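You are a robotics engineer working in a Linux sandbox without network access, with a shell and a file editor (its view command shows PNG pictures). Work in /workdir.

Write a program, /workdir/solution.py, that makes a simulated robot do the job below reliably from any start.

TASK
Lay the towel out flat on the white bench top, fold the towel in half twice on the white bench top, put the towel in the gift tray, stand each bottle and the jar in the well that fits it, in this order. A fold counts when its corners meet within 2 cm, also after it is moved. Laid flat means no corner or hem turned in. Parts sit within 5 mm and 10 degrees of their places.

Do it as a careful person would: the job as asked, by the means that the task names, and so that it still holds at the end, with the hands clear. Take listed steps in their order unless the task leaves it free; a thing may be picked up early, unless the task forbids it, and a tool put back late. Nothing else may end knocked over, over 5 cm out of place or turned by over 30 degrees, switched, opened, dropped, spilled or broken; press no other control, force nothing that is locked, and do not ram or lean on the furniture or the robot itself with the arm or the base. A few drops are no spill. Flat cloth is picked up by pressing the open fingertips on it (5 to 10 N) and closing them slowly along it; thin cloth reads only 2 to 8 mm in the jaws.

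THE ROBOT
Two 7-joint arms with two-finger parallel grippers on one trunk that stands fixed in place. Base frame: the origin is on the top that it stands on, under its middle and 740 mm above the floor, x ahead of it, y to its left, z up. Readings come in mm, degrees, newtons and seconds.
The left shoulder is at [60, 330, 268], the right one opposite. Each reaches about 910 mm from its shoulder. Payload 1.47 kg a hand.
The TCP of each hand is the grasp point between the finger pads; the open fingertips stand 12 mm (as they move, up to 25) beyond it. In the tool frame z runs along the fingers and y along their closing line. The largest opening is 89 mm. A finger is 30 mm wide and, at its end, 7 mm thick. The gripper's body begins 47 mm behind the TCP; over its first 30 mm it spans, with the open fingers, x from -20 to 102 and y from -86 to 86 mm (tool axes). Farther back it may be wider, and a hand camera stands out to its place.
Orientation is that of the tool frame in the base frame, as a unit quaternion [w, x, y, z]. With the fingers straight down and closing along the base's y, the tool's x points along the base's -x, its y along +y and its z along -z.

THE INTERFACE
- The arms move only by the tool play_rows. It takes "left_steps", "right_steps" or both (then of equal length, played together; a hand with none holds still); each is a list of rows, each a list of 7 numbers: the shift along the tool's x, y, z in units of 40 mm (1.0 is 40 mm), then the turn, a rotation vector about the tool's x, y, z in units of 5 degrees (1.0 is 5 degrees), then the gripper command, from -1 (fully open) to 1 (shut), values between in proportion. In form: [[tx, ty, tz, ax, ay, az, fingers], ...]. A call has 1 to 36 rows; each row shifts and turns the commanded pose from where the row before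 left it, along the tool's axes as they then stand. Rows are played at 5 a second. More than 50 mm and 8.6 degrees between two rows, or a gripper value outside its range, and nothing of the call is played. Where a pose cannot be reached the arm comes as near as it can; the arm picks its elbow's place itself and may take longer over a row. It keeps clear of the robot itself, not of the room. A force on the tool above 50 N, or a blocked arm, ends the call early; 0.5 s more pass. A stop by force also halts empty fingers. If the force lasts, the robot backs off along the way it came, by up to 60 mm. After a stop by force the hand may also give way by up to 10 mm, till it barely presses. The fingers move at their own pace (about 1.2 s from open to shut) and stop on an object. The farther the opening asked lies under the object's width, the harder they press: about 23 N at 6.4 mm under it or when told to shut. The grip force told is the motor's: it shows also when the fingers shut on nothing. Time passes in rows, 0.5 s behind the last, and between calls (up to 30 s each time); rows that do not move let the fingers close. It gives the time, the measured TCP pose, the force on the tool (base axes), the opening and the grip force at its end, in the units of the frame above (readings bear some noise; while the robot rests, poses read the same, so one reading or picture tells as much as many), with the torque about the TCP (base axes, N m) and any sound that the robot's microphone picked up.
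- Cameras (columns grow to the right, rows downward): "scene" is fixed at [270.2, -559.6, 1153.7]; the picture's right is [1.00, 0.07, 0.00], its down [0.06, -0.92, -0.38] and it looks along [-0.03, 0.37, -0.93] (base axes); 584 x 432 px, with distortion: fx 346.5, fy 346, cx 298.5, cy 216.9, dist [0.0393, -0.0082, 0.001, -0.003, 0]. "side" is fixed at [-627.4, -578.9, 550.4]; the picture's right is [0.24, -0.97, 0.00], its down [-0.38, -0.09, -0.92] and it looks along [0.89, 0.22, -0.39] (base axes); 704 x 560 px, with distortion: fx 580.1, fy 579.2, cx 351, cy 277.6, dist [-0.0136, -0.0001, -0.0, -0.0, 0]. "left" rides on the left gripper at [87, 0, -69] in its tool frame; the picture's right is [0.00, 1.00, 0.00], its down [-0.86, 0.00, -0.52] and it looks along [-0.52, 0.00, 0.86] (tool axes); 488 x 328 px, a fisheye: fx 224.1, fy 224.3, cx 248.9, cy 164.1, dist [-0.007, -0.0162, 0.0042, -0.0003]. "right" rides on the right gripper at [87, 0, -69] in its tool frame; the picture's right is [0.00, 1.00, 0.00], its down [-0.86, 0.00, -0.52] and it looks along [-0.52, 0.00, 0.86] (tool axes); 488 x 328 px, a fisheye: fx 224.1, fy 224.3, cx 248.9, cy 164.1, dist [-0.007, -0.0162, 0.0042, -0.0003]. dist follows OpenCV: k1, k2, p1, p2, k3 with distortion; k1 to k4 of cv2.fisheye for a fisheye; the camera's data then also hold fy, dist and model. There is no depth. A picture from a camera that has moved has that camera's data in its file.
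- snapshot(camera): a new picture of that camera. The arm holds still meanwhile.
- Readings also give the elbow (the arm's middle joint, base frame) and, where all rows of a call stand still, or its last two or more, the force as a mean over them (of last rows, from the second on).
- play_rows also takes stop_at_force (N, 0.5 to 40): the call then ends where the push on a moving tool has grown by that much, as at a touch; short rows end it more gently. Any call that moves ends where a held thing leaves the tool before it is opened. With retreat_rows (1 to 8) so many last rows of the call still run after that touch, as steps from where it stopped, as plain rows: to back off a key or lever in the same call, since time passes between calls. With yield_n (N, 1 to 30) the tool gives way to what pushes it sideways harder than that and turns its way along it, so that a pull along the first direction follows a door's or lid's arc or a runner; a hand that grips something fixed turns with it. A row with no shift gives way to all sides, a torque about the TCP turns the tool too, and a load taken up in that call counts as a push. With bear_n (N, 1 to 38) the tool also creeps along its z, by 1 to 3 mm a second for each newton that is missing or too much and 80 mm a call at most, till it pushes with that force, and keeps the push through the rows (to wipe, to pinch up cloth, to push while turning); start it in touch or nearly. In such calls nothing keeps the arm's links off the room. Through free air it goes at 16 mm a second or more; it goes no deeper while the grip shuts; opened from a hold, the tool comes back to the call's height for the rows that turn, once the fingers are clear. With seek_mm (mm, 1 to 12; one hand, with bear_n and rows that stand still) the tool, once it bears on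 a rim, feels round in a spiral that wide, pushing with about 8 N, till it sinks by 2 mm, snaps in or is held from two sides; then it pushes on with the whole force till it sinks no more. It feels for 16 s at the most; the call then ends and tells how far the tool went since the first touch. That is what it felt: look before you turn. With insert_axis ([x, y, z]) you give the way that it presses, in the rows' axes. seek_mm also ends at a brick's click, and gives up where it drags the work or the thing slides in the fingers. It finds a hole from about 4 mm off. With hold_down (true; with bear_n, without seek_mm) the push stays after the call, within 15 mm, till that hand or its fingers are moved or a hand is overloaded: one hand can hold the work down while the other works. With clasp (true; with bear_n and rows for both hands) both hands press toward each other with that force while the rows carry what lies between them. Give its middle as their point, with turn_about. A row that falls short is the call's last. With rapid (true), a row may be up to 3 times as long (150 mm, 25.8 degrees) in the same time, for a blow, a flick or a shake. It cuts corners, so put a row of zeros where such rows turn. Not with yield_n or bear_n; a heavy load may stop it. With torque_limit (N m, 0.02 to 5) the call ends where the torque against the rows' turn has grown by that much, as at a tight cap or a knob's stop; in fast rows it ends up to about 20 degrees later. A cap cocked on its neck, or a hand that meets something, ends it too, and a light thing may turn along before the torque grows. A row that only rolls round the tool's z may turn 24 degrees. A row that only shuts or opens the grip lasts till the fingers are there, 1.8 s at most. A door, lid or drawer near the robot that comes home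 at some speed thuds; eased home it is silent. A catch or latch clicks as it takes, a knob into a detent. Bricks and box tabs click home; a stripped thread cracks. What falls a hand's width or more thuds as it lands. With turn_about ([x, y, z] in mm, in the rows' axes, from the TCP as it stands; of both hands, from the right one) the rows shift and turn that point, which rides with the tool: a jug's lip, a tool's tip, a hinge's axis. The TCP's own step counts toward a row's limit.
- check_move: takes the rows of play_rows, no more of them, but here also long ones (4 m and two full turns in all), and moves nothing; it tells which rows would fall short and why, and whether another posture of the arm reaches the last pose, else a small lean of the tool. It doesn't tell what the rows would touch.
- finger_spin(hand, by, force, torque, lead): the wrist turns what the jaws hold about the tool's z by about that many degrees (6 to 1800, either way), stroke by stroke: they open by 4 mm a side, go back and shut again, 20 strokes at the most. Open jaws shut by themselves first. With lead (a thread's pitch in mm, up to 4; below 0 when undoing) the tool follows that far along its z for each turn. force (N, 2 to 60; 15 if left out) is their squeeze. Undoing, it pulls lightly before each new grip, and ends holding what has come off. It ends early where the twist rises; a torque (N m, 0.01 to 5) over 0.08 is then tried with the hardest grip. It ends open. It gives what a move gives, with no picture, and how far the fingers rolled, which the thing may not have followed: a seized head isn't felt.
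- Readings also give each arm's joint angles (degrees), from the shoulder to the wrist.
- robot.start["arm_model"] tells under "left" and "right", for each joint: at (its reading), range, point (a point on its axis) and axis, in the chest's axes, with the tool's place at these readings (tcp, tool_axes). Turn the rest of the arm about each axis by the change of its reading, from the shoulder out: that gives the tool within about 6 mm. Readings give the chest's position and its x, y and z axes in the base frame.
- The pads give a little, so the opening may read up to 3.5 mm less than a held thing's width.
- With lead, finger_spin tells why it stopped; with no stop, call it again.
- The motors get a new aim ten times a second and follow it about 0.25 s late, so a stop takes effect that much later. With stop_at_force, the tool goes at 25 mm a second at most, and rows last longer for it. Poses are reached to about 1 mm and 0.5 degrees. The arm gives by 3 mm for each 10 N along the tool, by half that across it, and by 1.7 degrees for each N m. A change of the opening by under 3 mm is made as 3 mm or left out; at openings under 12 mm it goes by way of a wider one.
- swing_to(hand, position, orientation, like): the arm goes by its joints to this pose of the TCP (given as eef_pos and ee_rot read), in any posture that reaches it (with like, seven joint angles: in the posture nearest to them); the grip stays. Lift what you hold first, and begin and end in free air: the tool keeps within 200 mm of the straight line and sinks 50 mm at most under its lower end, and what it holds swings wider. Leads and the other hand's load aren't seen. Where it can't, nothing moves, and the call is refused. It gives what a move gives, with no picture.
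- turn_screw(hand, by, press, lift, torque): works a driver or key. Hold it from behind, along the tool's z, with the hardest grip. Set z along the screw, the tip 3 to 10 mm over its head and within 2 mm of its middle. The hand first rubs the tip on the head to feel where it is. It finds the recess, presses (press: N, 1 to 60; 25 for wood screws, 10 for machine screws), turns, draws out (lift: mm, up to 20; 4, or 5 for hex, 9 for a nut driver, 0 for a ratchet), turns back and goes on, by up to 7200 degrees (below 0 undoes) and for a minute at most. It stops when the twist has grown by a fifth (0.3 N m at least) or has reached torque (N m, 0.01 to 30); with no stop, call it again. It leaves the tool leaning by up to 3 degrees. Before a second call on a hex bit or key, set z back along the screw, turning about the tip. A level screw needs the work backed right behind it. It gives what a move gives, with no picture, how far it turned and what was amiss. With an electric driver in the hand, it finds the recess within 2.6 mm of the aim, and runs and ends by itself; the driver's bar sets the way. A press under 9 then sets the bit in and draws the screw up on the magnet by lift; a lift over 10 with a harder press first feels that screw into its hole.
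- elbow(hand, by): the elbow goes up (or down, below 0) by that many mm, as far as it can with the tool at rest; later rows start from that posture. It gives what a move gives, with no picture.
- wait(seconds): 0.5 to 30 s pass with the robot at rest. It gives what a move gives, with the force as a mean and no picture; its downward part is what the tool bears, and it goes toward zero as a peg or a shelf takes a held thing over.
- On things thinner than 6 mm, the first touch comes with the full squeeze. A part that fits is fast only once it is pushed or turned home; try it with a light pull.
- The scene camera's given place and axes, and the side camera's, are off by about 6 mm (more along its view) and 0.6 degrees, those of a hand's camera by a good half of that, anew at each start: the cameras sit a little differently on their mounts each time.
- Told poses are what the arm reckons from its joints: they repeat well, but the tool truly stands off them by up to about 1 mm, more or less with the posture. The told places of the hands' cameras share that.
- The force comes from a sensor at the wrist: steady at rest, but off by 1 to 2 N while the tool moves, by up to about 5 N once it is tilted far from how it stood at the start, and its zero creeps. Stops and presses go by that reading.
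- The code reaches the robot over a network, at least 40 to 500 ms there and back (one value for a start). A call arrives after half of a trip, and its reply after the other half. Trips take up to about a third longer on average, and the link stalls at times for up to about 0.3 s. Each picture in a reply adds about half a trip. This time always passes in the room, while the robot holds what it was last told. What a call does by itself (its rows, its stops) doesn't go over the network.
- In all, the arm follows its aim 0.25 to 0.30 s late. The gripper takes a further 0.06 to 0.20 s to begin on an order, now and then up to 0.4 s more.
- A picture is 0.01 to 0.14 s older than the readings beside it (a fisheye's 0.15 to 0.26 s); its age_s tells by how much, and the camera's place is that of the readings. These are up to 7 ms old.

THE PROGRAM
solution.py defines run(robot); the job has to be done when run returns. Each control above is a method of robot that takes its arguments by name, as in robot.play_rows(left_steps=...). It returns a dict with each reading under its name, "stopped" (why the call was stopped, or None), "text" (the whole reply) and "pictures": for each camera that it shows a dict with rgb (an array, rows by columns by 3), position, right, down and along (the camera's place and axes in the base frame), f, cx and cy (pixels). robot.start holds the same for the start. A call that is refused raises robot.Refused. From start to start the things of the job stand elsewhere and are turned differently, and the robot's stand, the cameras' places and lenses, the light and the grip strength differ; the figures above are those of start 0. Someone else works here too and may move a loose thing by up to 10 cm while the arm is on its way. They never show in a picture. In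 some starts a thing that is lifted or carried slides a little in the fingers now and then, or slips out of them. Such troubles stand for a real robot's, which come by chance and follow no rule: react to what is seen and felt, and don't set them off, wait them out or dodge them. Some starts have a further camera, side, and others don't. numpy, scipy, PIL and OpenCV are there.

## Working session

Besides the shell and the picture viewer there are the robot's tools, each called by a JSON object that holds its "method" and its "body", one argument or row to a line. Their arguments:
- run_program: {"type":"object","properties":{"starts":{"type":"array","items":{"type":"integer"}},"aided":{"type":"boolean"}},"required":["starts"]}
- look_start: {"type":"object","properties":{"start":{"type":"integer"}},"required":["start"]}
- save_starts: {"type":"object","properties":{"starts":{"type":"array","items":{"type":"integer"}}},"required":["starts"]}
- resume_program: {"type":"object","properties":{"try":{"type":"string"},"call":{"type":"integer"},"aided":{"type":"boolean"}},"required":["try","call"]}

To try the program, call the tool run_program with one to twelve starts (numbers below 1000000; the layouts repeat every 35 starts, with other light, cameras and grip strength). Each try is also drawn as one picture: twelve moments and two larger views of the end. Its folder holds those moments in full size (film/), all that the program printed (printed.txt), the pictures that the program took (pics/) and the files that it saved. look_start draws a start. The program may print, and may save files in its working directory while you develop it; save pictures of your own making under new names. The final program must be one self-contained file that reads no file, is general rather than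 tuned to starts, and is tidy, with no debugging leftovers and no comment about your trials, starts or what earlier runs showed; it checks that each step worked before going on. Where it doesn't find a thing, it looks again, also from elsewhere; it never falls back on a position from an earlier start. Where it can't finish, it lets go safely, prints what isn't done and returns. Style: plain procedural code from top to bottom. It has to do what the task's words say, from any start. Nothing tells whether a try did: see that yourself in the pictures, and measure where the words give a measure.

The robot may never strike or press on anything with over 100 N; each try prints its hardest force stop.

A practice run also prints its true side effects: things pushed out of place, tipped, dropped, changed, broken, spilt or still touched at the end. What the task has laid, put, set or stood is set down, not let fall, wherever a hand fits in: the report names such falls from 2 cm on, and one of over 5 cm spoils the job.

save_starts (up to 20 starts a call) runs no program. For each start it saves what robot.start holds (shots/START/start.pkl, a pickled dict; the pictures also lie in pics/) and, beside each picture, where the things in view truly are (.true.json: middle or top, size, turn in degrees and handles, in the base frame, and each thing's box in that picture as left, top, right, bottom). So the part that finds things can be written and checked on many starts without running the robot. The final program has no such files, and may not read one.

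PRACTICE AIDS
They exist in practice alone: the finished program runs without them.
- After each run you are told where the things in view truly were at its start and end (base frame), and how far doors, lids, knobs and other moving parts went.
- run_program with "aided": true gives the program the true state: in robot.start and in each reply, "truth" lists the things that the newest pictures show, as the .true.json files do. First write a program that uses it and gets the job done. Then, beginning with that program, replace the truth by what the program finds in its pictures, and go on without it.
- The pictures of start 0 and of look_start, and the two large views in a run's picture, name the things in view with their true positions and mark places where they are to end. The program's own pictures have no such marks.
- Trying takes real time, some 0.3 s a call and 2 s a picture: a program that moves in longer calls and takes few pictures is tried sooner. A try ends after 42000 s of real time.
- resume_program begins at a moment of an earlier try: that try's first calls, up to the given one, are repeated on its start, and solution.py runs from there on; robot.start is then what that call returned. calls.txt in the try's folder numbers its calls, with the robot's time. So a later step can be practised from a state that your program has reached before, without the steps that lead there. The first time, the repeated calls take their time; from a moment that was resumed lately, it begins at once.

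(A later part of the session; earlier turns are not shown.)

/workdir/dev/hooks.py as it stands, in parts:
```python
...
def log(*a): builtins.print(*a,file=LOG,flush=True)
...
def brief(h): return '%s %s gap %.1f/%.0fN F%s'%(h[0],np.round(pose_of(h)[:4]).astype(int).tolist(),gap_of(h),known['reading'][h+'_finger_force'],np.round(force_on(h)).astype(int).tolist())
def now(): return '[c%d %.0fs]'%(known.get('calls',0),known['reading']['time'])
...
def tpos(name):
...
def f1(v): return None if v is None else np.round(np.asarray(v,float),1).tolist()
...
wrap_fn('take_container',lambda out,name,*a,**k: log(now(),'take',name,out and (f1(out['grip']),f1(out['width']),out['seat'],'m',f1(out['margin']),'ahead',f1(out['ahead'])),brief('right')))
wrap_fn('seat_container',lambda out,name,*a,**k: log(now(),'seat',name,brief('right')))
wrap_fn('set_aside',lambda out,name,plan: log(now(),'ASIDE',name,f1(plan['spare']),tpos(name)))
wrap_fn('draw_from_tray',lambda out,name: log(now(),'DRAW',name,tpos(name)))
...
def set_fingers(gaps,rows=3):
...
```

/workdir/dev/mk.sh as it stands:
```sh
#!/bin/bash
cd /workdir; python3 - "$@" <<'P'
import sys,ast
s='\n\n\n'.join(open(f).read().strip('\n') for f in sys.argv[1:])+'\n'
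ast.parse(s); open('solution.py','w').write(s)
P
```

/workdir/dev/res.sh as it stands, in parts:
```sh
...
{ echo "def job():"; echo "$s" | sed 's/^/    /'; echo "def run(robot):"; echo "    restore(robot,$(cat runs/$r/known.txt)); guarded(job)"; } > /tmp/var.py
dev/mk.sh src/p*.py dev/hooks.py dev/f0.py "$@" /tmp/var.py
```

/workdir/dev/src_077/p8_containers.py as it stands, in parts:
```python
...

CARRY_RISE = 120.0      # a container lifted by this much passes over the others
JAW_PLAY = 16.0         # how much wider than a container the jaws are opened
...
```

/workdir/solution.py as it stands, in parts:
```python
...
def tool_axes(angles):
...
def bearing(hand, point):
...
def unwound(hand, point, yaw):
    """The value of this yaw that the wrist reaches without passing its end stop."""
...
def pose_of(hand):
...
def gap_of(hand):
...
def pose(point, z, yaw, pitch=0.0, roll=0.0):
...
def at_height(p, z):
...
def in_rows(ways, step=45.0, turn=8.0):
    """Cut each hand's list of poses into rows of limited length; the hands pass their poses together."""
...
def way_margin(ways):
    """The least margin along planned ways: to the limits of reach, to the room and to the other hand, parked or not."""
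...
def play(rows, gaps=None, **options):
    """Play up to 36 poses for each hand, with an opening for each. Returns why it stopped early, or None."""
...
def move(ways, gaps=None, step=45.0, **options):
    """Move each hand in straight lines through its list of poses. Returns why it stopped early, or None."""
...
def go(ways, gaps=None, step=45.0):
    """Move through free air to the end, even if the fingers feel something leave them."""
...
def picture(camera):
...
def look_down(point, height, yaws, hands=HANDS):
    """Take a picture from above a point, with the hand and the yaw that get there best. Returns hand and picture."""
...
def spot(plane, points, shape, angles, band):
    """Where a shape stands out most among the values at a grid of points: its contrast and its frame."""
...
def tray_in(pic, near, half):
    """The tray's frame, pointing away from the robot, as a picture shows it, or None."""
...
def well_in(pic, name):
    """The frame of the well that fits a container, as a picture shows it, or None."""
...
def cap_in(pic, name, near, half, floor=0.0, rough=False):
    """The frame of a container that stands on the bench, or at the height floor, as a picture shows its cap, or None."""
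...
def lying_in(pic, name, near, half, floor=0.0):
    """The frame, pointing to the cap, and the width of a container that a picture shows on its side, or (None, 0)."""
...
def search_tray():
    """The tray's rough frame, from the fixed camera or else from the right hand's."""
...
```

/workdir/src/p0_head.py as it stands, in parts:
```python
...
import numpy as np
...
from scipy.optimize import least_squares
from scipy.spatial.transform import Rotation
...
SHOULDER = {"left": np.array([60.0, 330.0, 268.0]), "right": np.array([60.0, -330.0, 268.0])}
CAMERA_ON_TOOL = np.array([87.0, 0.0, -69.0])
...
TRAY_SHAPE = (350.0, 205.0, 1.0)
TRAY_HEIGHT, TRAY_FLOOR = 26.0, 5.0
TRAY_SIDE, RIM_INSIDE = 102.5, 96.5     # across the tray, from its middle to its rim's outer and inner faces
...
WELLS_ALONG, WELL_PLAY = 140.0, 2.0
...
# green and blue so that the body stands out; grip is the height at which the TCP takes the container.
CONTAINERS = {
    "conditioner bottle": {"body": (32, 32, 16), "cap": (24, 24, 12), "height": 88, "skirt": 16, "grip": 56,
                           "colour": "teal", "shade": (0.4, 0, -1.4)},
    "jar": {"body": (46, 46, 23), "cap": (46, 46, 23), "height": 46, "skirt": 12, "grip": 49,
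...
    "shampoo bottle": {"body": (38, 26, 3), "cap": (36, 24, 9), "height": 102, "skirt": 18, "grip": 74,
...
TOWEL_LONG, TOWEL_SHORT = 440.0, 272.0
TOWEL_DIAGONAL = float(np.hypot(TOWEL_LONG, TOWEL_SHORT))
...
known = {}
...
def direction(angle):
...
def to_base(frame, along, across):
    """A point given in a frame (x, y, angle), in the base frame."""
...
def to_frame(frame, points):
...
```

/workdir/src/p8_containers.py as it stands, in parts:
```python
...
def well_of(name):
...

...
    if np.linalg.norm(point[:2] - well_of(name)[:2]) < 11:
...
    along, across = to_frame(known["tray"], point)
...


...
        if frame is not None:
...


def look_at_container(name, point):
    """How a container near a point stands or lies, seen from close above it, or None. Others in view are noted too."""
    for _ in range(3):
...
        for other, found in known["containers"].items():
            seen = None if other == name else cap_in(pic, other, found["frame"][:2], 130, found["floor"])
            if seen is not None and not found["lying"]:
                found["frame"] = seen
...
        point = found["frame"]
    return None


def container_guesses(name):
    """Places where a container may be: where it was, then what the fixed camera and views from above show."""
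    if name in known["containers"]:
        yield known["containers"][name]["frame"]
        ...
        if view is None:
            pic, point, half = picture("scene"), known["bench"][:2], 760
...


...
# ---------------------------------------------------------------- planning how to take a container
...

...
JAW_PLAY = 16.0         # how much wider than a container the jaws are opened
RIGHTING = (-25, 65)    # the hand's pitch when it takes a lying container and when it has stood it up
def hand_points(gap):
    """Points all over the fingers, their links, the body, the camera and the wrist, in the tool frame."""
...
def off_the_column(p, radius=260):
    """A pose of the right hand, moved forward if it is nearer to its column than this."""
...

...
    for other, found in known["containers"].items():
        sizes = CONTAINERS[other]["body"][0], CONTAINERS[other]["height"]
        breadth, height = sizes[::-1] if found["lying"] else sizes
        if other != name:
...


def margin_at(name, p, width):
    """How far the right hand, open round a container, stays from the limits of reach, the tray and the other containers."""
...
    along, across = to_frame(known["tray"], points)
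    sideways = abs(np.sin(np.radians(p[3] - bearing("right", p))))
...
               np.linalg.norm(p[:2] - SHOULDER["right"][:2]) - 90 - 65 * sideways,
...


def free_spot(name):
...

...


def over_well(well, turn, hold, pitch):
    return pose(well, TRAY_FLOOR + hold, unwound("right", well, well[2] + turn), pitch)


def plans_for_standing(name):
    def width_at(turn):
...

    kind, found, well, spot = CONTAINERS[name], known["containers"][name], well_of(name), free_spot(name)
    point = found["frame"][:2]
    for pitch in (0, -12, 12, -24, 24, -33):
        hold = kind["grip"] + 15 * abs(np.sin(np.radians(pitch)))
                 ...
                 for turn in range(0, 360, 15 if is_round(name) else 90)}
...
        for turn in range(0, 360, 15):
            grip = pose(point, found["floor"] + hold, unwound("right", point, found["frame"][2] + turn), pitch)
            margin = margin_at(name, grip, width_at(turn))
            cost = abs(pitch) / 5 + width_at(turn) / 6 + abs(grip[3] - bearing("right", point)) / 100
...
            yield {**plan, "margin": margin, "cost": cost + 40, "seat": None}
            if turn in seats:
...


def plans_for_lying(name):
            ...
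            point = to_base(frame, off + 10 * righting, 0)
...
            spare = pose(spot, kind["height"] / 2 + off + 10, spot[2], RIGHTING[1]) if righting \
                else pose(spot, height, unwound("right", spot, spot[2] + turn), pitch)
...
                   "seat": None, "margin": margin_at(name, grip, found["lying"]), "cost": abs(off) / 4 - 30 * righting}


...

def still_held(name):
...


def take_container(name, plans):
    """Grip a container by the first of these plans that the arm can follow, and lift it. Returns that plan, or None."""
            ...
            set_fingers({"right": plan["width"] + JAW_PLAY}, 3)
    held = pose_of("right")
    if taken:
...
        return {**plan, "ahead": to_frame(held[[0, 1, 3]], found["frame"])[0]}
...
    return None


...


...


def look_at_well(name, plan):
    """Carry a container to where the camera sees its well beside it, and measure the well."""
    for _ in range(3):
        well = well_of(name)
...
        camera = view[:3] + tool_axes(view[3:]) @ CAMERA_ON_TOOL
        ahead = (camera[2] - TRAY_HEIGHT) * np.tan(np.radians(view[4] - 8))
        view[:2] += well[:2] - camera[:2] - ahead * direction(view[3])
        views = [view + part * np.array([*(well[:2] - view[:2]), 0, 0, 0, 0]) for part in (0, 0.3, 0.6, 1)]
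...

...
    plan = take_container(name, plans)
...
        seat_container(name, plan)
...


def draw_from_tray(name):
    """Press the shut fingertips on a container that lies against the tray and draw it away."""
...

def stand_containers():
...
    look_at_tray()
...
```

```bash
cd /workdir
python3 - <<'E'
s=open('src/p0_head.py').read()
old=s[s.index('CONTAINERS = {'):s.index('TOWEL_LONG,')]
new='''CONTAINERS = {
    "conditioner bottle": {"body": (32, 32, 16), "cap": (24, 24, 12), "height": 88, "skirt": 16, "grip": 56,
                           "colour": "teal", "shade": (0.4, 0, -1.4)},
    "jar": {"body": (46, 46, 23), "cap": (46, 46, 23), "height": 46, "skirt": 12, "grip": 46,
            "colour": "teal", "shade": (0, 1, 0)},
    "shampoo bottle": {"body": (38, 26, 3), "cap": (36, 24, 9), "height": 102, "skirt": 18, "grip": 74,
                       "colour": "purple", "shade": (-1, 0, 0)}}
'''.replace('"grip": 46','"grip": 49')
open('src/p0_head.py','w').write(s.replace(old,new))

s=open('src/p8_containers.py').read()
old=s[s.index('def floor_under'):s.index('def container_guesses')]
new='''def floors_under(name, point):
    """The heights on which a container may rest at a point: the bench, its well, or the towel and the floor beside it."""
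    if np.linalg.norm(point[:2] - well_of(name)[:2]) < 11:
        return [TRAY_FLOOR]
    along, across = to_frame(known["tray"], point)
    return [TRAY_HEIGHT, TRAY_FLOOR + 2] if abs(along) < TRAY_SHAPE[0] / 2 and abs(across) < TRAY_SIDE else [0.0]


def container_in(pic, name, near, floors):
    """A container's frame, the height of what it rests on and its width if it lies on its side, or None."""
    for floor in floors:
        frame = cap_in(pic, name, near, 200, floor)
        if frame is not None:
            return {"frame": frame, "floor": floor, "lying": 0}
    frame, width = lying_in(pic, name, near, 200, floors[0])
    return {"frame": frame, "floor": floors[0], "lying": width} if width else None


def look_at_container(name, point):
    """How a container near a point stands or lies, seen from close above it, or None. Others in view are noted too."""
    for _ in range(3):
        floors, yaws = floors_under(name, point), bearing("right", point) + np.arange(-150, 151, 30)
        pic = look_down(point[:2], floors[0] + CONTAINERS[name]["height"] + 200, yaws, ["right"])[1]
        for other, found in known["containers"].items():
            seen = None if other == name else cap_in(pic, other, found["frame"][:2], 130, found["floor"])
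            if seen is not None and not found["lying"]:
                found["frame"] = seen
        found = container_in(pic, name, point[:2], floors)
        if not found or np.linalg.norm(found["frame"][:2] - point[:2]) < 20 and floors_under(name, found["frame"]) == floors:
            return found
        point = found["frame"]
    return None


'''
s=s.replace(old,new)

s=s.replace('''# A plan has the grip, the width between the jaws, the grip's height over the container's foot (hold) and either the
# hand's turn at the well (seat) or a pose on the free bench (aside), from where the container is taken anew.

CARRY_RISE = 120.0      # a container lifted by this much passes over the others
''','''# A plan has the grip, the width between the jaws, how far the container reaches under the TCP (hold) and round it, the
# hand's turn at the well (seat) and a spare pose on the bench. With no seat, it is set down there to be taken anew.

HAND_RISE = 120.0       # a hand raised by this much from a grip passes over the containers
CARRY_FOOT = 44.0       # the height of a carried container's foot, unless another is in its way
''')
s=s.replace('CARRY_RISE','HAND_RISE')
old=s[s.index('def margin_at'):s.index('def over_well')]
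new='''def others_than(name):
    """The other containers as upright cylinders: middle, radius and the height of the top."""
    for other, found in known["containers"].items():
        sizes = CONTAINERS[other]["body"][0], CONTAINERS[other]["height"]
        breadth, height = sizes[::-1] if found["lying"] else sizes
        if other != name:
            yield found["frame"][:2], breadth / 2 + 2, found["floor"] + height


def margin_at(name, p, width):
    """How far the right hand, open round a container, stays from the limits of reach, the tray and the other containers."""
    above, points = at_height(p, p[2] + HAND_RISE), p[:3] + hand_points(width + JAW_PLAY) @ tool_axes(p[3:]).T
    along, across = to_frame(known["tray"], points)
    sideways = abs(np.sin(np.radians(p[3] - bearing("right", p))))
    return min(way_margin({"right": [p, above, off_the_column(above)]}),
               np.linalg.norm(p[:2] - SHOULDER["right"][:2]) - 90 - 65 * sideways,
               5 * np.max([abs(along) - TRAY_SHAPE[0] / 2, abs(across) - TRAY_SIDE, points[:, 2] - TRAY_HEIGHT], axis=0).min(),
               *(np.maximum(np.linalg.norm(points[:, :2] - middle, axis=1) - radius, points[:, 2] - top).min()
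                 for middle, radius, top in others_than(name)))


def free_spot(name):
    """A frame beside the tray, near a container, at which the hand can both take it lying and stand it up."""
    def worth(frame):
        room = [margin_at(name, pose(frame, 38, frame[2], pitch), 46) for pitch in RIGHTING]
        room += [np.linalg.norm(frame[:2] - middle) - radius - 60 for middle, radius, _ in others_than(name)]
        return min(20, *room) - np.linalg.norm(frame[:2] - known["containers"][name]["frame"][:2]) / 40

    points = [to_base(known["tray"], along, across) for across in (-185, 220, 320) for along in (-100, -30, 40, 110, 220)]
    return max((np.array([*point, bearing("right", point) + turn]) for point in points for turn in (105, -105)), key=worth)


'''
s=s.replace(old,new)
s=s.replace('''            plan = {"grip": grip, "width": width_at(turn), "hold": hold, "spare": pose(spot, hold, spot[2] - 90, pitch)}
''','''            plan = {"grip": grip, "width": width_at(turn), "hold": hold, "round": 24, "spare": spare}
''')
s=s.replace('''        for turn in range(0, 360, 15):
            point = found["frame"][:2]
            grip = pose(point,''','''        spare = max((pose(spot, hold, bearing("right", spot) + turn, pitch) for turn in (0, 45, -45, 90, -90)),
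                    key=lambda p: min(margin_at(name, p, 46), 15))
        for turn in range(0, 360, 15):
            grip = pose(point,''')
s=s.replace('''    kind, found, well, spot = CONTAINERS[name], known["containers"][name], well_of(name), free_spot(name)
    for pitch''','''    kind, found, well, spot = CONTAINERS[name], known["containers"][name], well_of(name), free_spot(name)
    point = found["frame"][:2]
    for pitch''')
s=s.replace('''            grip = pose(point, found["floor"] + height, unwound("right", point, frame[2] + turn), pitch)
''','''            grip = pose(point, 1.25 * found["floor"] + height, unwound("right", point, frame[2] + turn), pitch)
''')
s=s.replace('''            yield {"grip": grip, "width": found["lying"], "spare": spare, "seat": None,
                   "margin"''','''            yield {"grip": grip, "width": found["lying"], "hold": max(spare[2], height), "round": 70, "spare": spare,
                   "seat": None, "margin"''')

old=s[s.index('    held = pose_of("right")'):s.index('def draw_from_tray')]
new='''    held = pose_of("right")
    if taken:
        go({"right": [at_height(held, held[2] + 20)]}, step=15)
        return {**plan, "ahead": to_frame(held[[0, 1, 3]], found["frame"])[0]}
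    go({"right": [at_height(held, above[2]), off_the_column(above)]}, step=25)
    return None


def carry(name, plan, stops):
    """Carry a container through these poses, no higher than it and the hand need to pass over the other containers."""
    way = in_rows({"right": [pose_of("right")] * 2 + stops}, 25)["right"]
    load = np.column_stack([plan["round"] * direction(np.arange(0, 360, 30)).T, np.full(12, -plan["hold"])])
    heights = np.full(len(way), plan["hold"] + CARRY_FOOT)
    for k, p in enumerate(way):
        points = np.vstack([hand_points(plan["width"]) @ tool_axes(p[3:]).T, load, load * [0.5, 0.5, 1]])
        for middle, radius, top in others_than(name):
            near = points[np.linalg.norm(p[:2] + points[:, :2] - middle, axis=1) < radius + 12]
            heights[k] = max(heights[k], top + 15 - near[:, 2].min(initial=np.inf))
    way[:, 2] = maximum_filter1d(heights, 3)
    go({"right": list(way)}, step=26)


def way_round_towel(goal):
    """Stops from where the right hand is to a pose at the wells: away from its column, then along the tray's side."""
    start = off_the_column(pose_of("right"))
    across = to_frame(known["tray"], start)[1]
    beside = [pose(to_base(known["tray"], WELLS_ALONG - 15, 155 * np.sign(across)), *goal[2:])] if abs(across) > 90 else []
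    return [start, *(p for p in beside if way_margin({"right": [p]}) > 5), goal]


def look_at_well(name, plan):
    """Carry a container to where the camera sees its well beside it, and measure the well."""
    for _ in range(3):
        well = well_of(name)
        view = over_well(well, plan["seat"], plan["hold"] + CARRY_FOOT, plan["grip"][4])
        camera = view[:3] + tool_axes(view[3:]) @ CAMERA_ON_TOOL
        ahead = (camera[2] - TRAY_HEIGHT) * np.tan(np.radians(view[4] - 8))
        view[:2] += well[:2] - camera[:2] - ahead * direction(view[3])
        views = [view + part * np.array([*(well[:2] - view[:2]), 0, 0, 0, 0]) for part in (0, 0.3, 0.6, 1)]
        carry(name, plan, way_round_towel(next((p for p in views if way_margin({"right": [p]}) > 5), views[-1])))
        seen = well_in(picture("right"), name)
        if not still_held(name) or seen is not None and np.linalg.norm(seen[:2] - well[:2]) < 6:
            break
        go({"right": [at_height(pose_of("right"), 260)]}, step=25)
        frame = tray_in(picture("right"), known["tray"][:2], 330)
        known["tray"] = search_tray() if frame is None else frame
    return well_of(name) if seen is None else seen


def seat_container(name, plan):
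    """Lower a held container into its well, feeling for it if need be, and let it go there if it went in."""
    seated = over_well(look_at_well(name, plan), plan["seat"], plan["hold"], plan["grip"][4])
    seated[:2] -= plan["ahead"] * direction(seated[3])
    carry(name, plan, [seated])
    for shift in [0, 0], [0, 0], [4, 0], [-4, 0], [0, 3], [0, -3]:
        aim = pose(to_base(seated[[0, 1, 3]], *shift), *seated[2:5])
        if not still_held(name):
            return
        go({"right": [at_height(aim, min(pose_of("right")[2] + 4, seated[2] + 40))]}, step=25)
        move({"right": [at_height(aim, seated[2] - 4)]}, step=4, stop_at_force=3)
        if pose_of("right")[2] > seated[2] + 15 and still_held(name):
            down = -tool_axes(seated[3:])[2]
            play({"right": np.tile(pose_of("right"), (5, 1))}, bear_n=8, seek_mm=3, insert_axis=down.tolist())
        if pose_of("right")[2] < seated[2] + 15:
            known["containers"][name] = {"frame": well_of(name), "floor": TRAY_FLOOR, "lying": 0}
            return set_fingers({"right": gap_of("right") + JAW_PLAY}, 4)


def set_aside(name, plan):
    """Set a held container down on the free bench."""
    spare = plan["spare"]
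    carry(name, plan, [off_the_column(pose_of("right")), spare])
    if still_held(name):
        go({"right": [at_height(spare, spare[2] + 25)]}, step=25)
        move({"right": [at_height(spare, spare[2] - 12)]}, step=5, stop_at_force=3)
        known["containers"][name] = {"frame": spare[[0, 1, 3]], "floor": 0.0, "lying": 0}
        set_fingers({"right": gap_of("right") + JAW_PLAY}, 4)


def transfer(name, plans):
    """Take a container, bring it to its well or else to the free bench, and raise the hand."""
    plan = take_container(name, plans)
    if plan and plan["seat"] is not None:
        seat_container(name, plan)
    if plan and still_held(name):
        set_aside(name, plan)
    go({"right": [at_height(pose_of("right"), max(pose_of("right")[2], 190))]}, step=25)


'''
s=s.replace(old,new)
old=s[s.index('def still_held'):s.index('def take_container')]
new='''def still_held(name):
    return gap_of("right") > max(CONTAINERS[name]["body"][1] - 5, known["gap"]["right"] + 2)


'''
s=s.replace(old,new)
s=s.replace('''            plan = take_container(name, plans)
            if plan and (plan["seat"] is None or not seat_container(name, plan)):
                set_aside(name, plan["spare"])
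''','''            transfer(name, plans)
''')
s=s.replace('''    """Stand the containers in their wells: the tallest first, unless another is in its way or has fallen over."""''',
'''    """Stand the containers in their wells, in an order in which none passes over a tall one, if they can be taken so."""''')
open('src/p8_containers.py','w').write(s)
s=open('src/p0_head.py').read()
s=s.replace('from scipy.optimize','from scipy.ndimage import maximum_filter1d\nfrom scipy.optimize')
open('src/p0_head.py','w').write(s)
s=open('dev/hooks.py').read()
s=s.replace("lambda out,name,spare: log(now(),'ASIDE',name,f1(spare),tpos(name))","lambda out,name,plan: log(now(),'ASIDE',name,f1(plan['spare']),tpos(name))")
s=s.replace("log(now(),'seat',name,out,brief('right'))","log(now(),'seat',name,brief('right'))")
open('dev/hooks.py','w').write(s)
E
sed -n '/^def take_container/,/^def carry/p' src/p8_containers.py
cat > /tmp/var.py <<'E'
def pack_towel(): return True
TRIES=2
E
dev/mk.sh src/p*.py dev/hooks.py /tmp/var.py; python3 -m pyflakes solution.py 2>/dev/null | head
```

```text
def take_container(name, plans):
    """Grip a container by the first of these plans that the arm can follow, and lift it. Returns that plan, or None."""
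    kind, found = CONTAINERS[name], known["containers"][name]
    for plan in plans[:12]:
        grip = plan["grip"]
        hover, above = at_height(grip, found["floor"] + kind["height"] + 48), at_height(grip, grip[2] + HAND_RISE)
        travel({"right": off_the_column(above)}, {"right": WIDEST})
        if reachable("right", [above, hover, grip]):
            break
    else:
        raise Trouble(f"the {name} is out of reach")
    go({"right": [above, hover]})
    top = found["floor"] + kind["height"]
    taken = found["lying"] or cap_colour(picture("right"), name, grid(found["frame"], 8, 2), top).mean() > 0.7
    if taken:
        go({"right": [hover] * 2}, {"right": plan["width"] + JAW_PLAY})
        move({"right": [grip]}, step=10, stop_at_force=3)
        taken = pose_of("right")[2] < grip[2] + 8
    if taken:
        set_fingers({"right": kind["body"][1] - 7}, 6)
        taken = still_held(name) and (plan["seat"] is None or abs(gap_of("right") - plan["width"] + 1) < 4)
        if not taken:
            set_fingers({"right": plan["width"] + JAW_PLAY}, 3)
    held = pose_of("right")
    if taken:
        go({"right": [at_height(held, held[2] + 20)]}, step=15)
        return {**plan, "ahead": to_frame(held[[0, 1, 3]], found["frame"])[0]}
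    go({"right": [at_height(held, above[2]), off_the_column(above)]}, step=25)
    return None


def carry(name, plan, stops):
```

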